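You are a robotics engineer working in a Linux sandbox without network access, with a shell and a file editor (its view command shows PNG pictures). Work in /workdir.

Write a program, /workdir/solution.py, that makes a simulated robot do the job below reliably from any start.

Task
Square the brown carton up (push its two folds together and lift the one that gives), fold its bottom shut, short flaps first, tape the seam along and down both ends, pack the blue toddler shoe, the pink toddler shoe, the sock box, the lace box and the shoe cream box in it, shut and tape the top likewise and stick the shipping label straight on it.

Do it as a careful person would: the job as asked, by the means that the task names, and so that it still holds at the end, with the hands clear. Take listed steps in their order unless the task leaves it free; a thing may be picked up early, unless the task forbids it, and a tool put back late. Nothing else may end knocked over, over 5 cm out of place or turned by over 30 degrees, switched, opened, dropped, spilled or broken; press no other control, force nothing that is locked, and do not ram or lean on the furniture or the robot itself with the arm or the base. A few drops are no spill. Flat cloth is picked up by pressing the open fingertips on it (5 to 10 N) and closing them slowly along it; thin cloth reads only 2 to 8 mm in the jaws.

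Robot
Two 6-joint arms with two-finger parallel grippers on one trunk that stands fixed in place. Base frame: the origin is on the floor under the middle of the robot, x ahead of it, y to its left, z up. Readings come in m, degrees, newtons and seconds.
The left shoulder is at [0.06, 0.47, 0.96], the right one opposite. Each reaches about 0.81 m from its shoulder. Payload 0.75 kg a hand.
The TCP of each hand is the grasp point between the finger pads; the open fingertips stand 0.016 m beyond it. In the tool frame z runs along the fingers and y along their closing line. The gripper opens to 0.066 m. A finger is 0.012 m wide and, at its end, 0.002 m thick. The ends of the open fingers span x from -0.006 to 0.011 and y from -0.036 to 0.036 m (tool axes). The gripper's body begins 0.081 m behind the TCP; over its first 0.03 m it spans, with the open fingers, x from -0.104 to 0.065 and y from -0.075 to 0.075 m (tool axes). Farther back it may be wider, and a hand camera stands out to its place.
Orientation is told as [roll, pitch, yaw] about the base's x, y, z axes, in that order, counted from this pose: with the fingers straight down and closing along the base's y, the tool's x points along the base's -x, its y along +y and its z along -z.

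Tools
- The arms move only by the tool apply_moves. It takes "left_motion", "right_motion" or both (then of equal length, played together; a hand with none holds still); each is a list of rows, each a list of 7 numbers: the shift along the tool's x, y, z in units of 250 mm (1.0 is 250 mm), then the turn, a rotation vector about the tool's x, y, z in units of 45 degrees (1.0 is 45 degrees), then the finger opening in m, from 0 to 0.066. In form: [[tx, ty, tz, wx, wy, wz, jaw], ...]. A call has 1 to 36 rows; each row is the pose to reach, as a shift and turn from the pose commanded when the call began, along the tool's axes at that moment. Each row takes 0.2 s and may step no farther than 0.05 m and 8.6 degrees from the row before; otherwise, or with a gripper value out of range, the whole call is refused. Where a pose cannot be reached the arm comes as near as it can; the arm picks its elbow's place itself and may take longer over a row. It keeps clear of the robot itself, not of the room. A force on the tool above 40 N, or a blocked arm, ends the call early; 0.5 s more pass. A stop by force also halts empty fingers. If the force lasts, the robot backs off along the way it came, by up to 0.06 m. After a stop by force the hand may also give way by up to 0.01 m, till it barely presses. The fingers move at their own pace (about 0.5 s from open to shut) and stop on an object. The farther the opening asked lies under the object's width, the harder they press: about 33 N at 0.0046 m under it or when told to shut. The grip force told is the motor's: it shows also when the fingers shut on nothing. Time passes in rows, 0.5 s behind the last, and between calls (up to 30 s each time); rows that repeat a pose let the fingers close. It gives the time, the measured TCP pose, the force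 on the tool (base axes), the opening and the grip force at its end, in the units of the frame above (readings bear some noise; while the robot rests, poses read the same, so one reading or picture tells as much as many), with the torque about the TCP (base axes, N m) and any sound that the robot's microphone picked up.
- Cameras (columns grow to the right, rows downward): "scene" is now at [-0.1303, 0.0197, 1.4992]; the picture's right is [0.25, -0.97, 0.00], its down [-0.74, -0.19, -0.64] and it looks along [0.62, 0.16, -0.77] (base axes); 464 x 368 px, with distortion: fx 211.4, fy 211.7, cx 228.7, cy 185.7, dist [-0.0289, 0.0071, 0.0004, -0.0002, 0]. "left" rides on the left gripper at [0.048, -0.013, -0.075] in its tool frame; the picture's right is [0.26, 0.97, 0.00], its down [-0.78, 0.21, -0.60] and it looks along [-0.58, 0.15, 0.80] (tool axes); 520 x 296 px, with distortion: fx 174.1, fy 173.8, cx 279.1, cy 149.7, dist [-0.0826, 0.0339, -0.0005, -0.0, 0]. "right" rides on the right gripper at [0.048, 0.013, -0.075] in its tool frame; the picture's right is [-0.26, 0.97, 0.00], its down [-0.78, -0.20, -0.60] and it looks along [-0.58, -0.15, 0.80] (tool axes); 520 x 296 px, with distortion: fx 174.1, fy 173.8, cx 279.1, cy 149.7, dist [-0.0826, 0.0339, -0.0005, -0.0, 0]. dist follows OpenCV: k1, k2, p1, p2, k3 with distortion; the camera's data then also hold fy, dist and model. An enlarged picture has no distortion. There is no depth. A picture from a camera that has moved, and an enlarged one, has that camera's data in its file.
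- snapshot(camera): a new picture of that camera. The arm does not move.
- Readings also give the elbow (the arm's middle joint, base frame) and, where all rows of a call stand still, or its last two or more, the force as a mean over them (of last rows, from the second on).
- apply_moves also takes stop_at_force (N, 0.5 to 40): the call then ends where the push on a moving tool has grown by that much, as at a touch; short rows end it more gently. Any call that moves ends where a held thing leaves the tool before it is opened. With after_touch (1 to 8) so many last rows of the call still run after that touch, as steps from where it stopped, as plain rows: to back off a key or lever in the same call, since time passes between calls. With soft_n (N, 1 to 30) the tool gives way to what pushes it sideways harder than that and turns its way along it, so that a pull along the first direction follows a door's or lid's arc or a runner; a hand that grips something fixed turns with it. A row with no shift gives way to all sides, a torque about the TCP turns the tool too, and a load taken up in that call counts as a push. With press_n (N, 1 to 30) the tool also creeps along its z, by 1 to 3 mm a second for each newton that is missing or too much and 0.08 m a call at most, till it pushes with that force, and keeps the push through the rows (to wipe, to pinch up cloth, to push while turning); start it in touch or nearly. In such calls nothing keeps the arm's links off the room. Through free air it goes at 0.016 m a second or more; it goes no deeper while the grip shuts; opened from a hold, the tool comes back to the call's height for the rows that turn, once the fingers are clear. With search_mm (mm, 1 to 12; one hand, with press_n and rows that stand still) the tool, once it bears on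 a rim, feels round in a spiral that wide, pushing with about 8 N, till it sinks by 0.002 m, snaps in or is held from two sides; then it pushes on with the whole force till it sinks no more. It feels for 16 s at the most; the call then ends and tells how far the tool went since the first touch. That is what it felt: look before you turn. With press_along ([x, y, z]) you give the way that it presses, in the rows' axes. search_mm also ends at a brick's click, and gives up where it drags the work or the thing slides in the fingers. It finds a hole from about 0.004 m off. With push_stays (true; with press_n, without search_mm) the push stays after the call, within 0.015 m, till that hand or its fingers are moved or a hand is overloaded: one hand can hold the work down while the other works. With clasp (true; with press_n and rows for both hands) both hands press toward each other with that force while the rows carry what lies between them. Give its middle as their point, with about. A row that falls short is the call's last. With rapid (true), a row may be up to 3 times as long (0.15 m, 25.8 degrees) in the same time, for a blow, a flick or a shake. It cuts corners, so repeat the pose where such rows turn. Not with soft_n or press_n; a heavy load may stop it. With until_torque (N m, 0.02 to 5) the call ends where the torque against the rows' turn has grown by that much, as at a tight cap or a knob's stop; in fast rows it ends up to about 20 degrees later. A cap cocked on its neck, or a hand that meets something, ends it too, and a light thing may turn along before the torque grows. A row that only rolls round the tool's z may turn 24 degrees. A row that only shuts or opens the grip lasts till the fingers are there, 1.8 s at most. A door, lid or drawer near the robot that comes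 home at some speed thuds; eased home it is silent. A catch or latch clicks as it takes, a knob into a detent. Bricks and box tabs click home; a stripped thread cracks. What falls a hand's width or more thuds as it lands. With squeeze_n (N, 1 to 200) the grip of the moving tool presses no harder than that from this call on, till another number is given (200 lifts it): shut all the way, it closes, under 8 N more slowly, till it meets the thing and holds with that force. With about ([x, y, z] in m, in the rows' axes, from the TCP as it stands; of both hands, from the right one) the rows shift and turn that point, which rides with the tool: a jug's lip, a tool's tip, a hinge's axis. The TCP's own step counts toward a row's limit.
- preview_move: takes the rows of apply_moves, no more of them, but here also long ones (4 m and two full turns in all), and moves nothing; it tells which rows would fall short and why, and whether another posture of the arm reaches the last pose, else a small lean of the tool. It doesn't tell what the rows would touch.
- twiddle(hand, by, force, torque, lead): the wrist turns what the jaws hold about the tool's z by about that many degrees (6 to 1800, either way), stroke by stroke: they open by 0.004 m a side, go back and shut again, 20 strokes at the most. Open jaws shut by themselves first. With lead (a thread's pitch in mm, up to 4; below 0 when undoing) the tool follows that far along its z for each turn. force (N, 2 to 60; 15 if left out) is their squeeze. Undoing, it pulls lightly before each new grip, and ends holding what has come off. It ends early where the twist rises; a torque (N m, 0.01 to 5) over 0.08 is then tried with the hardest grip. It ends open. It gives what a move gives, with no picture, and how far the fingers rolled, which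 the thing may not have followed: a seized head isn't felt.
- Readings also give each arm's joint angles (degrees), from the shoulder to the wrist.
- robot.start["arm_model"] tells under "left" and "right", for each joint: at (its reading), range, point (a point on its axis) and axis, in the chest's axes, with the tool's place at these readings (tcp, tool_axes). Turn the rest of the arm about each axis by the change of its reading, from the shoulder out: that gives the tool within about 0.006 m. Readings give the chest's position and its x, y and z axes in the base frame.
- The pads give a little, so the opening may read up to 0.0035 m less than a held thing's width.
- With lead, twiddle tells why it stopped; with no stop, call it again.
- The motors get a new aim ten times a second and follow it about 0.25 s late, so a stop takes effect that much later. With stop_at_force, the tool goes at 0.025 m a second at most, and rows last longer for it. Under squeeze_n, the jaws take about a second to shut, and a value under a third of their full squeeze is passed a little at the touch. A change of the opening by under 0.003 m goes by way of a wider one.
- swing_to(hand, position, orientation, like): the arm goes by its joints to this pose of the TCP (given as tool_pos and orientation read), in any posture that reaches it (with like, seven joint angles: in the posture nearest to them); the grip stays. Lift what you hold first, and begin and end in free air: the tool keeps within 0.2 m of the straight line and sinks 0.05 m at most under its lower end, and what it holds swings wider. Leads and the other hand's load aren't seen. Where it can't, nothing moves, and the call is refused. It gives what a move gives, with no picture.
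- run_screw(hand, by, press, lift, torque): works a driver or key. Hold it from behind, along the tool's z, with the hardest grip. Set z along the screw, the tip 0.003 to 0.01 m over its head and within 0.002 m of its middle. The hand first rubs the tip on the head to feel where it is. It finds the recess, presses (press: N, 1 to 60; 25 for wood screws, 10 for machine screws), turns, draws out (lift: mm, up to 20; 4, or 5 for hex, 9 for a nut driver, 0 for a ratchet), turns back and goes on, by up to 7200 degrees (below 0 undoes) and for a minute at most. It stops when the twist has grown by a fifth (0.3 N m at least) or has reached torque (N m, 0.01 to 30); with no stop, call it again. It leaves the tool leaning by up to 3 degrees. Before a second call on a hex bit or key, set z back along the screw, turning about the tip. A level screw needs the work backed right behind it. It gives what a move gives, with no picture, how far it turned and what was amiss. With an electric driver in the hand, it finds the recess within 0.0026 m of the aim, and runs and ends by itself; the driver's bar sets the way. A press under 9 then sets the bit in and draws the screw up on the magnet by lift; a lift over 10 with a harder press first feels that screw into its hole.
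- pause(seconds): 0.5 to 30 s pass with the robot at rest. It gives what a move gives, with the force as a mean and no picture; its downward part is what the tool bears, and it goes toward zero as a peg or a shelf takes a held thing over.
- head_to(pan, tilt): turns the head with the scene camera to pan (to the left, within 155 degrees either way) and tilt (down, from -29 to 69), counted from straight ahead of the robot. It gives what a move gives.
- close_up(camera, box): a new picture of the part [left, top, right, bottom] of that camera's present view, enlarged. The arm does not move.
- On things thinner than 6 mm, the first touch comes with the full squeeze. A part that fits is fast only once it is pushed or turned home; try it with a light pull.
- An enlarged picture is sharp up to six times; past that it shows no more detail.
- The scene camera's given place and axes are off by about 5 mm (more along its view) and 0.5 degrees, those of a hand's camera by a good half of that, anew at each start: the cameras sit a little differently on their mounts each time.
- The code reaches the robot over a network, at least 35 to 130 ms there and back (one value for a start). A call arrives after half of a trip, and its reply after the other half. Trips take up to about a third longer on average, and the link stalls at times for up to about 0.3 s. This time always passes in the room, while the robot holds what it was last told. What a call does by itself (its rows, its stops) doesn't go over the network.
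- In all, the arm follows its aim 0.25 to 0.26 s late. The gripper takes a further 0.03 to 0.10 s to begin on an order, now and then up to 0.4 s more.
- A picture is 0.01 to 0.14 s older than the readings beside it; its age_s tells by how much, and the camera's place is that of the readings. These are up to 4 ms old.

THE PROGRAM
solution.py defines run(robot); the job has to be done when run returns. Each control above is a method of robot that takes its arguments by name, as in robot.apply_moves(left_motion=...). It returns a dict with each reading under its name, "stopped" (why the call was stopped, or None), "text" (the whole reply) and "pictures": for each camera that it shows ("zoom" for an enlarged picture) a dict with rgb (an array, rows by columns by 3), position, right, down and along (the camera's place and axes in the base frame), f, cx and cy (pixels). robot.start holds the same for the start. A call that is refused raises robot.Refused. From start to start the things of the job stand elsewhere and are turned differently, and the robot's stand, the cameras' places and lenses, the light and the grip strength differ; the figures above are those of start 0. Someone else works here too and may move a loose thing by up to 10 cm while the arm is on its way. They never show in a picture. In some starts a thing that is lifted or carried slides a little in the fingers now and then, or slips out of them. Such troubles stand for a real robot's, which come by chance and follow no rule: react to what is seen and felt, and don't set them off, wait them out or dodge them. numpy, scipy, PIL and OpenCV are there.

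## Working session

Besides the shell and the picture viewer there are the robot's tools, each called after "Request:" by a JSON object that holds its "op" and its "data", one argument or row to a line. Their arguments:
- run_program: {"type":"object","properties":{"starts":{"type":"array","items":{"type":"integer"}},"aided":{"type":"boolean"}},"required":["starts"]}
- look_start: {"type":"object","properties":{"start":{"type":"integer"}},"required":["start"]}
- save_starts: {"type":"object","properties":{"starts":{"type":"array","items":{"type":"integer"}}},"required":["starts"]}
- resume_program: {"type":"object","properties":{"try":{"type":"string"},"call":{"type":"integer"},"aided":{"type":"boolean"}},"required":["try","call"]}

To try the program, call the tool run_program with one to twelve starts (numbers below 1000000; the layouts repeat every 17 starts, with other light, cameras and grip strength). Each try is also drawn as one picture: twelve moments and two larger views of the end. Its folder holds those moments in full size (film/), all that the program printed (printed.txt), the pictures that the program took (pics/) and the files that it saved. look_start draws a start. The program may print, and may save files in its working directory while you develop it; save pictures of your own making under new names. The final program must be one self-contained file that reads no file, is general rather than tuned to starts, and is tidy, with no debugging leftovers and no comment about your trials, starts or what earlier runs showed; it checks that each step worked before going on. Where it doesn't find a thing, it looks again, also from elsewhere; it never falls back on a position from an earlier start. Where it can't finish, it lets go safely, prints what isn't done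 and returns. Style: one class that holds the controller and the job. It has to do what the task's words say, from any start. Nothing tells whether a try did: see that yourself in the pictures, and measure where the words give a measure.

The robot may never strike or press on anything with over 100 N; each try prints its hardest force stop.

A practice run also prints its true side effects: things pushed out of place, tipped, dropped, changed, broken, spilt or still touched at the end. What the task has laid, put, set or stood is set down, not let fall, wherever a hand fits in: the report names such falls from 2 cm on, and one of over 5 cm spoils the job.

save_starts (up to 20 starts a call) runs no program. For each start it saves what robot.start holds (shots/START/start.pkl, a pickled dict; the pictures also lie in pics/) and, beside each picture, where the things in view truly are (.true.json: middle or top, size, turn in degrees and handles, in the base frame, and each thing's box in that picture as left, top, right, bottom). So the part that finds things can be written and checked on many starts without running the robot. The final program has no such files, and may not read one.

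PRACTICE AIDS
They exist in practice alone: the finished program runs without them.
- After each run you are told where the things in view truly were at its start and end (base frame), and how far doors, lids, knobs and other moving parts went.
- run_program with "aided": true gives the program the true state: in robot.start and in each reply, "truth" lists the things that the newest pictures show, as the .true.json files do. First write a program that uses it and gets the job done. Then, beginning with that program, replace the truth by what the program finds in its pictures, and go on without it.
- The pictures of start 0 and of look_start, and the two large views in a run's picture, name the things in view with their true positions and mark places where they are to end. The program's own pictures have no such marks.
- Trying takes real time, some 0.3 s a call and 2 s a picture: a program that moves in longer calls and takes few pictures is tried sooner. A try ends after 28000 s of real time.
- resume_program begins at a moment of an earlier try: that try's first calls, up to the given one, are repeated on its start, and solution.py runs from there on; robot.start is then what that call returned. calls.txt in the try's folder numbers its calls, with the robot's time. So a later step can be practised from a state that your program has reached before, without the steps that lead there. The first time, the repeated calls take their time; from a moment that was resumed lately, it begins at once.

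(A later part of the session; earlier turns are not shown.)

Request:
{"op": "resume_program", "data": {
  "try": "080_start14",
  "call": 252,
  "aided": true
}}

```text
start 14: the program ran to its end; ended at 507 s after 19 calls; force stops 1, the hardest at 42 N; side effects: pk carton left bottom is still touched; pk carton front bottom is still touched; picture: runs/082_start14/film.png
truly, at the start (base frame, m): blue toddler shoe middle [0.444, -0.457, 0.781], turned 1.0 degrees; brown carton inside top [0.405, 0.13, 0.828], turned -90.0 degrees; pink toddler shoe middle [0.594, -0.331, 0.781], turned -108.0 degrees; sock box middle [0.459, -0.301, 0.756], turned 68.0 degrees; lace box middle [0.327, -0.352, 0.752], turned -81.0 degrees; shoe cream box middle [0.485, -0.392, 0.757], turned -89.0 degrees; shipping label middle [0.685, 0.235, 0.815], turned -90.0 degrees; brown carton back bottom flap middle [0.356, -0.04, 0.752], turned to 0.0 degrees (shut 90.0, open 0.0); brown carton front bottom flap middle [0.356, 0.13, 0.742], turned to 0.0 degrees (shut 90.0, open 0.0); brown carton right wall middle [0.455, -0.08, 0.745], turned to 2.0 degrees (shut 90.0, open 0.0); brown carton right bottom flap middle [0.36, -0.08, 0.745], turned to -0.0 degrees (shut 90.0, open 0.0); brown carton left bottom flap middle [0.36, 0.17, 0.749], turned to 0.0 degrees (shut 90.0, open 0.0); brown carton back wall middle [0.455, -0.04, 0.752], turned to 178.0 degrees (shut 90.0, open 0.0); brown carton left wall middle [0.455, 0.17, 0.749], turned to 2.0 degrees (shut 90.0, open 0.0); brown carton back top flap middle [0.554, -0.04, 0.752], turned to 0.0 degrees (shut 90.0, open 0.0); brown carton front top flap middle [0.554, 0.13, 0.742], turned to 0.0 degrees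 (shut 90.0, open 0.0)
truly, at the end (base frame, m): brown carton middle [0.338, 0.138, 0.889], turned -138.0 degrees; blue toddler shoe middle [0.444, -0.457, 0.781], turned 1.0 degrees; brown carton inside top [0.4, 0.075, 0.937], turned -138.0 degrees; pink toddler shoe middle [0.594, -0.331, 0.781], turned -108.0 degrees; sock box middle [0.577, -0.49, 0.756], turned 170.0 degrees; lace box middle [0.327, -0.352, 0.752], turned -81.0 degrees; shoe cream box middle [0.485, -0.392, 0.757], turned -89.0 degrees; shipping label middle [0.685, 0.235, 0.815], turned -90.0 degrees; brown carton left bottom flap middle [0.459, 0.131, 0.921], turned to 107.3 degrees (shut 90.0, open 0.0); brown carton front bottom flap middle [0.363, 0.12, 0.976], turned to 41.2 degrees (shut 90.0, open 0.0); brown carton left wall middle [0.488, 0.157, 0.879], turned to 87.7 degrees (shut 90.0, open 0.0); brown carton right bottom flap middle [0.337, 0.016, 0.943], turned to 92.1 degrees (shut 90.0, open 0.0); brown carton right wall middle [0.301, -0.014, 0.896], turned to 87.7 degrees (shut 90.0, open 0.0); brown carton back bottom flap middle [0.457, 0.007, 0.985], turned to -1.4 degrees (shut 90.0, open 0.0); brown carton left top flap middle [0.482, 0.154, 0.784], turned to 0.0 degrees (shut 90.0, open 0.0); brown carton back wall middle [0.45, 0.005, 0.886], turned to 92.3 degrees (shut 90.0, open 0.0)
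truly, parts that move: brown carton back bottom flap turns from 90 (shut) to 0 (open) degrees: 0 at the start, -1.5 to 0 on the way, -1.4 at the end; brown carton front bottom flap turns from 90 (shut) to 0 (open) degrees: 0 at the start, -1.5 to 43.7 on the way, 41.2 at the end; brown carton right wall turns from 90 (shut) to 0 (open) degrees: 2 at the start, 2 to 88.3 on the way, 87.7 at the end; brown carton right bottom flap turns from 90 (shut) to 0 (open) degrees: -0 at the start, -0.7 to 107.6 on the way, 92.1 at the end; brown carton left bottom flap turns from 90 (shut) to 0 (open) degrees: 0 at the start, -0.5 to 108.2 on the way, 107.3 at the end; brown carton back wall turns from 90 (shut) to 0 (open) degrees: 178 at the start, 91.7 to 178 on the way, 92.3 at the end; brown carton left wall turns from 90 (shut) to 0 (open) degrees: 2 at the start, 2 to 88.3 on the way, 87.7 at the end; brown carton back top flap turns from 90 (shut) to 0 (open) degrees: 0 at the start, 0 to 1.1 on the way, 1.1 at the end
ERR RuntimeError('stopped in row 6 (left hand): the force on the tool passed its limit at 42 N (the readings are from after the stop); the commanded pose is now the measured one') ['shut:972', 'move:503', 'demand:408'] 271
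```

```bash
cd /workdir && ./lg 82 90 | grep -v folds
```

```text
082_start14
== 5 shut @253
[259] shorts box[355 87 939] -42 tilt0 rack88 l107 r100 f-2 b-2 L e[1 -4 0] F[2 -3 6] w0 R e[4 3 1] F[0 1 6] w0
[265] astride box[354 86 939] -42 tilt0 rack88 l103 r103 f-1 b-2 L e[0 0 2] F[1 1 14] w65 R e[2 2 -1] F[0 3 4] w0
[267] rolled box[369 73 938] -42 tilt0 rack88 l99 r104 f44 b-1 L e[2 0 4] F[-8 -2 9] w65 R e[3 1 -3] F[1 2 4] w0
[269] out box[381 72 938] -48 tilt0 rack88 l98 r108 f36 b-1 L e[4 -19 13] F[-2 -4 11] w64 R e[3 2 -3] F[-0 2 4] w0
STOP 271 stopped in row 6 (left hand): the force on the tool passed its limit at 42 N (the readings
ERR RuntimeError('stopped in row 6 (left hand): the force on the tool passed its limit at 42 N (the readings are from after the stop); the commanded pose is now the measured one') ['shut:972
```

```bash
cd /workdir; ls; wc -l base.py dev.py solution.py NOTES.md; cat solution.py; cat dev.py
```

```text
NOTES.md
__pycache__
an1.py
an2.py
an3.py
an4.py
base.py
base_old.py
d.sh
dev.py
dryall.py
ed.py
exp25.py
exp26.py
exp29.py
exp32.py
exp33.py
exp34.py
exp38.py
exp49.py
exp51.py
exp52.py
exp54.py
exp55.py
exp57.py
exp58.py
exp65.py
exp72.py
k1.py
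k2.py
k3.py
k4.py
lay.py
lg
lib.py
mont.py
pics
runs
shots
smoke.py
solution.py
start0
t1.py
t2.py
t3.py
t4.py
t5.py
t6.py
t7.py
v1.py
v2.py
v3.py
zs.py
 1147 base.py
  287 dev.py
   18 solution.py
   44 NOTES.md
 1496 total
import sys
sys.path.insert(0,'/workdir')
from dev import *
def extra(b):
    def roll(*way, step=0.005):
        b.move(left=[b.gun_at(box, *w) for w in way], step=step, spin=4 if step < 0.01 else 6); b.note("roll", box)
    gun, box = b.fetch_gun(), b.box; b.note('lift',box)
    roll((0.2, 0.03, 10, (0, 0), -0.08), step=0.025)
    b.find_roller(); box = b.find_box(90)
    roll((0.05, 0.035, 0, (0, 0), -0.12), (-0.1, 0.035, -10, (0, 0), -0.1), (-0.16, 0.035, -20), step=0.025)
    for F,x in ((6,0.055),(8,0),(10,-0.055)):
        L=-50; print('F',F)
        roll((-0.158,-0.02,L,(0,0),x),step=0.025); b.find_roller()
        roll((-0.152,-0.06,L,(0,0),x),(-0.141,-0.06,L,(0,0),x),(-0.141,-0.06,L,(F,0),x))
        for z in (-0.035,-0.01): roll((-0.141,z,L,(F,0),x))
        roll((-0.141,-0.01,L,(0,0),x),(-0.16,0.06,-30,(0,0),x))
        roll((-0.16,0.13,-20,(0,0),x)); b.at(within(box,0,-0.13,-0.02),0.3)
def run(robot): job(robot,5,5,(80,252),extra)
import sys,os,time,pickle,glob,json
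import numpy as np, cv2, warnings; warnings.simplefilter("ignore")
from base import *
from lib import proj,ray,onz,loadpic
np.set_printoptions(precision=3,suppress=True,linewidth=160)
class DevMix:
    n=0; truth={}; seen={}
    def __init__(s,robot):
        s.extra=('scene' not in robot.start.get('pictures',{}))+('left_tool_pos' not in robot.start)
        if 'scene' not in robot.start.get('pictures',{}): robot.start.setdefault('pictures',{}).update(robot.snapshot(camera='scene')['pictures'])
        if 'left_tool_pos' not in robot.start: robot.start.update({k:v for k,v in robot.pause(seconds=0.5).items() if k!='pictures'})
        super().__init__(robot)
    def call(s,name,**k):
        r=super().call(name,**k); s.n+=1
        if r.get('truth'): s.truth={t['name']:t for t in r['truth']}; s.seen={**s.seen,**s.truth}
        if r.get('stopped'): print('STOP',s.n,r['stopped'][:90])
        for k,v in r.items():
            if 'reach' in k or 'sound' in k or 'hear' in k: print('!!',s.n,k[:10],str(v)[:110])
        if 'left_tool_pos' in r and not getattr(s.robot,'dry',0)==1:
            with open('state.pkl','ab') as f: pickle.dump((r['time_s'],{k:v for k,v in s.__dict__.items() if k not in('robot','reading','sc','scene','extra')},{k:v for k,v in r.items() if k not in('pictures',)}),f)
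        return r
    def look(s,point,width):
        v=super().look(point,width)
        if getattr(s.robot,'dry',0)!=1:
            with open('views.pkl','ab') as f: pickle.dump(dict(n=s.n,who=sys._getframe(1).f_code.co_name,view=tuple(v),truth=s.truth,q={h:s.joints(h) for h in HANDS},held=tuple(s.held or ()),box=tuple(s.box or ()),point=point),f)
        return v
    def restore(s,run,call):
        s.__dict__.update(state_at(run,call)[1]); s.n=call+s.extra; s.aim={h:Pose(*a) for h,a in s.aim.items()}
    def rep(s,tag='',hs=HANDS):
        o=f"[{s.n}] {tag}"
        for h in hs:
            p,R=s.measured(h)
            o+=f" {h[0]}{p} e{np.round((p-s.aim[h][0])*1e3).astype(int)} F{np.round(s.force(h)).astype(int)} w{s.width(h)}"
        print(' '.join(o.split()))
    def tru(s,tag='',names=('brown carton','brown carton inside')):
        T=s.truth; o=[]
        for n,t in sorted(T.items()):
            if 'now' in t and abs(t['now'])>0.6: o.append(''.join(w[0] for w in n.split()[2:])+f"={t['now']:.0f}")
        for n in names:
            if n in T: o.append(f"{n.split()[-1]}{T[n].get('centre',T[n].get('top'))} y{T[n]['yaw']:.0f} t{T[n].get('tilt','')}")
        print(f'[{s.n}]',tag,' '.join(o))
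    def snap(s,cam='scene'): return s.call('snapshot',camera=cam)['pictures'][cam]
    def at(s,P,size,cam='scene'):
        P=np.asarray(P,float)
        if cam=='scene':
            if not hasattr(s,'sc'): s.sc=s.snap()
            pic=s.sc; W,H=464,368
        else:
            p,R=s.measured(cam); g=SIDE[cam]
            pic=dict(position=p+R@vec(0.048,-0.013*g,-0.075),right=R@vec(0.26*g,0.97,0),down=R@vec(-0.78,0.21*g,-0.6),along=R@vec(-0.58,0.15*g,0.8),f=174.1,cx=279.1,cy=149.7); W,H=520,296
        u,v=proj(pic,P); w=min(size/2/np.linalg.norm(P-pic['position'])*pic['f'],W/2-1); h=w*H/W
        u=np.clip(u,w,W-w); v=np.clip(v,h,H-h)
        return s.call('close_up',camera=cam,box=[int(b) for b in (u-w,v-h,u+w,v+h)])['pictures']['zoom']
class Dev(DevMix,Packer): pass
def states(run):
    o=[]
    with open(rundir(run)+'/state.pkl','rb') as f:
        try:
            while True: o.append(pickle.load(f))
        except EOFError: return o
class Dry:
    dry=1
    class Refused(Exception): pass
    def __init__(s,start=14,reading=None):
        s.start=pickle.load(open(f'/workdir/shots/{start}/start.pkl','rb')); s.start.update(reading or {}); s.start={k:v for k,v in s.start.items() if k!='heard' and 'reach' not in k}; s.start['stopped']=None; s.r=dict(s.start)
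    def put(s,h,p,R,q):
        s.r=dict(s.r); s.r[h+'_tool_pos']=list(p); s.r[h+'_orientation']=Rot.from_matrix(R@DOWN).as_euler('xyz',degrees=True); s.r[h+'_joint angles']=np.insert(q,2,0)
    def swing_to(s,hand,position,orientation,like):
        q=np.delete(like,2); s.put(hand,*forward(hand,q)[:2],q); print('  swing',hand[0],q.astype(int)); return s.r
    def apply_moves(s,**k):
        for h in HANDS:
            if h+'_motion' in k:
                p0=np.array(s.r[h+'_tool_pos']); R0=Rot.from_euler('xyz',s.r[h+'_orientation'],degrees=True).as_matrix()@DOWN; q=np.delete(s.r[h+'_joint angles'],2)
                for w in np.array(k[h+'_motion']):
                    p=p0+R0@w[:3]*0.25; R=R0@Rot.from_rotvec(w[3:6]*45,degrees=True).as_matrix(); q=nearest(h,p,R,q)
                s.put(h,p,R,q); s.r[h+'_gripper_width']=w[6]
                if os.environ.get('Q'): print('  q',h[0],q.astype(int))
        return s.r
    def pause(s,**k): return s.r
    def head_to(s,**k): return dict(s.r,pictures=s.start['pictures'])
    def snapshot(s,camera): return {'pictures':s.start['pictures']}
    def close_up(s,camera,box): return {'pictures':{'zoom':s.start['pictures'][camera]}}
def true_carton(T):
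    """middle, axes (length toward the left wall, front->back, bottom->top), rack angle"""
    g=lambda n:T.get('brown carton '+n)
    W={w:g(w+' wall') for w in ('left','right','back') if g(w+' wall')}
    phi=[180-t['now'] if w=='back' else t['now'] for w,t in W.items()]
    phi=phi[0] if phi else 90.
    c,s=cs(phi); d=vec(-c,s,0); n=vec(s,c,0)
    A=[];B=[]
    loc={'left':0.125*X,'right':-0.125*X,'back':0.085*d,'front':-0.085*d}; out={'left':n,'right':-n,'back':Y,'front':-Y}
    for w,t in W.items(): A.append(loc[w]+0.00175*out[w]);B.append(t['centre'])
    for w in loc:
        for e,sg in (('bottom',-1),('top',1)):
            t=g(f'{w} {e} flap')
            if t:
                a=loc[w]+0.00175*out[w]+sg*Z*(0.052 if w in('left','right') else 0.0555); ax=np.cross(sg*Z,-out[w])
                for k in (-0.08,0.08): A.append(a+k*ax); B.append(vec(*t['pivot'])+k*vec(*t['axis']))
    A=np.array(A);B=np.array(B)
    R=Rot.align_vectors(B-B.mean(0),A-A.mean(0))[0].as_matrix(); p=B.mean(0)-R@A.mean(0)
    return p,R,phi,np.abs(A@R.T+p-B).max()
def _tc(s,tag=''):
    try:
        p,R,phi,e=true_carton(s.truth)
        s.tru(f"{tag} c{p} yaw{np.degrees(np.arctan2(-R[0,0],R[1,0])):.0f} ax{np.round(R[:,2],2)}",()); return p,R
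    except Exception as e: print('no truth'); return vec(0.36,0.1,0.88),np.column_stack([Y,X,-Z])
DevMix.tc=_tc
def both(L): return {h:[o[h] for o in L] for h in L[0]}
def state_at(run,call):
    L=[l.split() for l in open(rundir(run)+'/calls.txt')]
    later=sum(int(l[0])>call and l[3] not in('snapshot','close_up') for l in L)
    return states(run)[-1-later]
def rundir(run): return glob.glob('/workdir/runs/%03d*'%run)[0] if isinstance(run,int) else '/workdir/runs/'+run
def dry(run,call): return Dry(int(rundir(run).split('start')[1])%17,state_at(run,call)[2])
def _see(b,t,p=1,C=vec(0.38,0.08,0.92),size=0.6):
    if p: b.at(C,size)
    b.rep(); c,R=b.tc(t); return c,turn(Z,np.degrees(np.arctan2(-R[0,0],R[1,0])))
DevMix.see=_see
def true_gun(T):
    t=T['red tape gun']; c=vec(*t['centre']); d=vec(*t['handles'][0])-c; best=[]
    def res(x):
        R=Rot.from_rotvec(x).as_matrix()
        return np.r_[(R@vec(-0.0933,-0.017,0)-d)*1000,np.degrees(np.arccos(np.clip(R[2,2],-1,1)))-t['tilt'],(np.abs(R[2])@t['size']-np.ptp(t['foot_top_z']))*500]
    return c,res
def _tg(b,tag='',guess=None):
    if 'red tape gun' not in b.truth or isinstance(b.robot,Dry): return
    c,res=true_gun(b.truth); p,T=b.measured('left')
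    r=least_squares(res,Rot.from_matrix(T@b.held[1]).as_rotvec()); R=Rot.from_rotvec(r.x).as_matrix(); P=c+R@vec(0.141,-0.05,0)
    print(' '.join(f"[{b.n}] {tag} roller{P} u{R[:,0].round(2)} w{R[:,2].round(2)} inhand{(T.T@(P-p)*1000).round()} {Rot.from_matrix(DOWN.T@T.T@R).as_rotvec(degrees=True).round()} fit{r.cost:.0f}".split()))
    return T.T@(P-p),T.T@R
DevMix.tg=_tg
def _gunkit(b,c,A):
    top=c+0.0573*Z
    def gun(y,z,lean=0,F=(0,0),x=0):
        T=A@turn(X,-lean)@np.column_stack([-Z,-Y,-X])@b.held[1].T
        return Pose(top+A@vec(x,y,z)-T@b.held[0],T,0,3.5*Z+A@vec(0,*F),np.cross(T@b.held[0],A@vec(0,*F)+1.5*Z))
    def see(t,y=-0.12,z=-0.01,p=1,size=0.22):
        if p: b.at(top+A@vec(0,y,z),size)
        if isinstance(b.robot,Dry) or 'red tape gun' not in b.truth: return b.held
        cc,R,phi,_=true_carton(b.truth); g,res=true_gun(b.truth); p,T=b.measured('left'); B=turn(Z,np.degrees(np.arctan2(-R[0,0],R[1,0])))
        W=Rot.from_rotvec(least_squares(res,Rot.from_matrix(T@b.held[1]).as_rotvec()).x).as_matrix(); P=g+W@vec(0.141,-0.05,0); u=B.T@W[:,0]
        fl=[t['now'] for n,t in b.truth.items() if 'flap' in n and ('front' in n or 'back' in n) and t['now']>20]
        print(' '.join(f"[{b.n}] {t} roller{(B.T@(P-cc-0.0573*Z)*1000).round()} lean{np.degrees(np.arctan2(-u[1],-u[2])):.0f} side{np.degrees(np.arcsin(u[0])):.0f} inhand{(T.T@(P-p)*1000).round()} e{(A.T@(p-b.aim['left'].p)*1000).round()} F{(A.T@b.force('left')).round()} M{(A.T@b.reading['left_wrist_torque']).round(1)} w{b.width('left')} box{(A.T@(cc-c)*1000).round()} {fl}".replace('. ',' ').replace('.]',']').split()))
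        return T.T@(P-p),T.T@W
    return gun,see
DevMix.gunkit=_gunkit
def _cal14(b):
    b.offset={'left':vec(-1.6,-0.4,0.3,3.5,3.2,0),'right':vec(0.5,0,-0.1,0.5,0.8,0)}
    for h in HANDS:
        q=nearest(h,*b.aim[h][:2],b.joints(h)); p,R,_=forward(h,q+b.offset[h]); b.aim[h]=b.aim[h]._replace(p=p,axes=R)
DevMix.cal14=_cal14
M14=vec(5,5.5,-5.2,-0.4,-0.6,-0.5)
def loadview(f,mount=np.zeros(6)):
    d=json.load(open(f[:-4]+'.json')); ax=Rot.from_matrix(np.column_stack([d[k] for k in ('right','down','along')])).as_matrix()
    return remounted(View(cv2.imread(f)[...,::-1].copy(),vec(*d['position']),ax,d['f'],vec(d['cx'],d['cy'])),mount)
def ortho(v,c,R,w,h,k=2000):
    g=np.stack(np.meshgrid(np.arange(-w/2,w/2,1/k),np.arange(h/2,-h/2,-1/k)),-1)
    return cv2.remap(v.rgb,project(v,c+g@R[:,:2].T).astype('f'),None,1)
def grid(im,k=2000,d=0.02):
    h,w=im.shape[:2]; im=im.copy()
    for i in range(-20,21):
        col=(0,255,0) if i==0 else (0,160,255); x=int(w/2+i*d*k); y=int(h/2+i*d*k)
        if 0<=x<w: im[::4,x]=col
        if 0<=y<h: im[y,::4]=col
    return im
def save(im): cv2.imwrite('/workdir/pics/a.png',np.ascontiguousarray(im[...,::-1]))

def fmt(x): return ' '.join(str(x).replace('. ',' ').replace('.]',']').split()).replace('[ ','[')
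class TruthMix:
    def tbox(b):
        if any('flap' in n for n in b.truth): b.lastc=true_carton(b.truth)
        c,R,phi,_=b.lastc; y=R[:,0]*np.sign(R[1,0]+R[0,0]); return Place(c+0.0573*Z,turn(Z,np.degrees(np.arctan2(-y[0],y[1])))),R,phi
    def tgun(b):
        g,res=true_gun(b.truth); p,T=b.measured('left')
        W=Rot.from_rotvec(least_squares(res,Rot.from_matrix(T@b.held[1]).as_rotvec()).x).as_matrix(); return g+W@GUN_ROLLER,W
    def note(b,tag,box=None):
        if isinstance(b.robot,Dry): print(' ',tag,b.joints('left').astype(int),b.joints('right').astype(int)); return
        b.at(vec(0.38,0.1,0.88),0.6); o=f'[{b.n}] {tag}'
        try:
            B,R,phi=b.tbox(); t=f" box{(B.p*1000).round()} {heading(B):.0f} tilt{np.degrees(np.arccos(abs(R[2,2]))):.0f} rack{phi:.0f} "
            e='top' if R[2,2]>0 else 'bottom'; t+=' '.join(f"{w[0]}{b.truth[n]['now']:.0f}" for w in ('left','right','front','back') if (n:=f'brown carton {w} {e} flap') in b.truth)
            o+=t*(t!=getattr(b,'lastt','')); b.lastt=t
        except Exception: B=Place(0*X,np.eye(3))
        for h in HANDS[:1 if box else 2]: o+=f" {h[0].upper()} e{(B.axes.T@(b.measured(h)[0]-b.aim[h].p)*1000).round()} F{(B.axes.T@b.force(h)).round()} w{b.width(h)*1000:.0f}"
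        if box and 'red tape gun' in b.truth:
            P,W=b.tgun(); u=B.axes.T@W[:,0]; p,T=b.measured('left')
            o+=f" roller{(B.axes.T@(P-B.p)*1000).round()} lean{np.degrees(np.arctan2(-u[1],-u[2])):.0f} side{np.degrees(np.arcsin(u[0])):.0f} inhand{(T.T@(P-p)*1000).round()} M{(B.axes.T@b.reading['left_wrist_torque'])[0]:.2f} w{b.width('left')*1000:.1f}"
        print(fmt(o))
class Stub:
    def find_gun(b):
        if isinstance(b.robot,Dry): return Place(vec(0.479,0.416,0.769),turn(Z,10))
        b.snap(); t=b.seen.get('red tape gun',dict(centre=(0.479,0.416,0.769),yaw=10)); return Place(vec(*t['centre']),turn(Z,t['yaw']))
    def find_roller(b):
        if isinstance(b.robot,Dry): return b.held
        b.snap(); P,W=b.tgun(); p,T=b.measured('left'); return Place(T.T@(P-p),T.T@W)
    def find_label(b):
        if isinstance(b.robot,Dry): return Place(vec(0.685,0.235,0.815),np.eye(3))
        b.snap(); t=b.seen['shipping label']; return Place(vec(*t['centre']),turn(Z,t['yaw']+90))
    def show(b,label):
        if isinstance(b.robot,Dry): return b.note('label')
        b.at(b.aim['left'].p+0.04*b.aim['left'].axes[:,2],0.3); t=b.truth.get('shipping label',{})
        print(fmt(f"[{b.n}] tip{b.measured('left')[0]+0.016*b.measured('left')[1][:,2]} F{b.force('left').round()} w{b.width('left')} {t.get('centre')} y{t.get('yaw')} t{t.get('tilt')} {t.get('foot_top_z')}"))
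    def find_box(b,guess):
        if isinstance(b.robot,Dry): return guess
        b.at(guess.p,0.6); return b.tbox()[0]
class Aided(Stub,TruthMix,DevMix,Packer): pass

def guarded(f):
    def g(robot):
        try: f(robot)
        except Exception as e:
            import traceback; print('ERR',repr(e)[:300],[f'{x.name}:{x.lineno}' for x in traceback.extract_tb(e.__traceback__)][1:])
    return g

def views(run):
    o=[]
    with open(rundir(run)+'/views.pkl','rb') as f:
        try:
            while True: o.append(pickle.load(f)); o[-1]['view']=View(*o[-1]['view'])
        except EOFError: return o
PAL=dict(other=(0,255,255),bench=(150,150,150),white=(255,255,255),dark=(0,0,0),violet=(90,0,160),blue=(80,160,255),pink=(255,150,200),brown=(150,110,50),tape=(255,170,0),red=(255,0,0),orange=(255,90,0),yellow=(255,255,0),green=(0,200,0),hidden=(0,70,70),grey=(80,80,80))
def paint(v): return np.array([PAL[k] for k in KINDS],np.uint8)[v.kinds]
def overlay(v,parts,P,im=None):
    im=(v.rgb if im is None else im).copy()
    for p in parts: cv2.polylines(im,[cv2.convexHull((16*project(v,P.p+p.corners@P.axes.T)).astype(np.int32))],True,(0,255,0),1,cv2.LINE_AA,4)
    return im
def sheet(ims,cols,w):
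    ims=[cv2.resize(i,(w,int(w*.8)),interpolation=cv2.INTER_AREA) for i in ims]; ims+=[ims[0]*0]*(-len(ims)%cols)
    save(np.vstack([np.hstack(ims[i:i+cols]) for i in range(0,len(ims),cols)]))

TN={'blue shoe':'blue toddler shoe','pink shoe':'pink toddler shoe','label':'shipping label','tape gun':'red tape gun','flat carton':'brown carton inside'}
def tplace(T,name):
    t=T.get(TN.get(name,name))
    if not t: return None
    A=turn(Z,t['yaw']+90*(name.endswith('box') or name in('label','flat carton')))
    c=vec(*t['top'])+A@vec(0.05,0.126,0) if 'carton' in name else vec(*t['centre'])
    return Place(vec(*c[:2],THINGS[name].height),A)
def ps(P): return fmt(f"{(P.p[:2]*1000).round()} {heading(P):.0f}")
class Log(TruthMix,DevMix,Packer):
    """real perception; prints how it compares with the truth (aided runs)"""
    def note_glance(b,name,view,place):
        l=b.places[name]; print(' glance',fmt(((place.p-l.p)[:2]*1000).round()),round(angle_between(place.axes,l.axes)),fmt(np.round(likeness(view,THINGS[name].parts,place),2)))
        with open('views.pkl','ab') as f: pickle.dump(dict(n=b.n,who='glance',view=tuple(view),truth=b.truth,name=name,place=tuple(l)),f)
    def find(b,name):
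        P=super().find(name); T=tplace(b.truth,name)
        if T and (np.linalg.norm(P.p-T.p)>0.012 or abs((heading(P)-heading(T)+90)%180-90)>6): print(f'[{b.n}] OFF',name,ps(P),'true',ps(T))
        return P
    def pick(b,name):
        print(f'[{b.n}] pick',name,ps(b.places[name]),fmt('%.0f %s'%b.best_hold(name,b.places[name]))); return super().pick(name)
    def free_place(b,*a): P=super().free_place(*a); print(' to',ps(P)); return P
    def find_tube(b): P,r=super().find_tube(); print(' tube',ps(P),round(r)); return P,r
    def find_box(b,f):
        P=super().find_box(f); o=''
        if any('flap' in n for n in b.truth): o=ps(b.tbox()[0])
        print(' box',ps(P),'true',o); return P
    def find_roller(b):
        super().find_roller(); o=''
        if 'red tape gun' in b.truth: P,W=b.tgun(); p,T=b.measured('left'); o=f"{(T.T@(P-p)*1000).round()} {angle_between(W,T@b.held.axes):.0f}"
        print(fmt(f' held {(b.held.p*1000).round()} true {o}'))
class DryJob(Log):
    def calibrate(b): b.park(*HANDS)
    def look(b,*a): return None
    def unmoved(b,*a): pass
    def width(b,h): return 0.03
    def note(b,*a):
        if os.environ.get('Q'): super().note(*a)
    def find(b,name):
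        if name not in b.places: b.places[name]=tplace(b.T,name)
        return b.places[name]
    def find_tube(b): b.k=getattr(b,'k',-1)+1; return b.places['flat carton'],(-88,-6)[min(b.k,1)]
    def find_box(b,f): return b.box
    def turn_aside(b): super().turn_aside(); b.box=Place(vec(0.445,0.012,0.855),turn(Z,-84))
    def find_roller(b): pass
    def free_place(b,*a):
        b.look=lambda *a:b.room; P=super().free_place(*a); del b.look; return P
def job(robot,first=0,last=99,AT=None,extra=None):
    import contextlib,traceback
    b=Log(robot); err=None
    if AT: b.restore(*AT)
    for h in HANDS: robot.start['pictures'].setdefault(h,dict(rgb=np.zeros((296,520,3))))
    with open('log.txt','w',buffering=1) as o, contextlib.redirect_stdout(o):
        try:
            for i,(w,f,*a) in list(enumerate(b.steps()))[first:last+1]:
                print(f'== {i} {w} @{b.n}'); f(*a)
            if extra: extra(b)
        except Exception as e: err=f"ERR {repr(e)[:200]} {[f'{x.name}:{x.lineno}' for x in traceback.extract_tb(e.__traceback__)][1:]}"; print(err)
    print(err or 'END',b.n)
```

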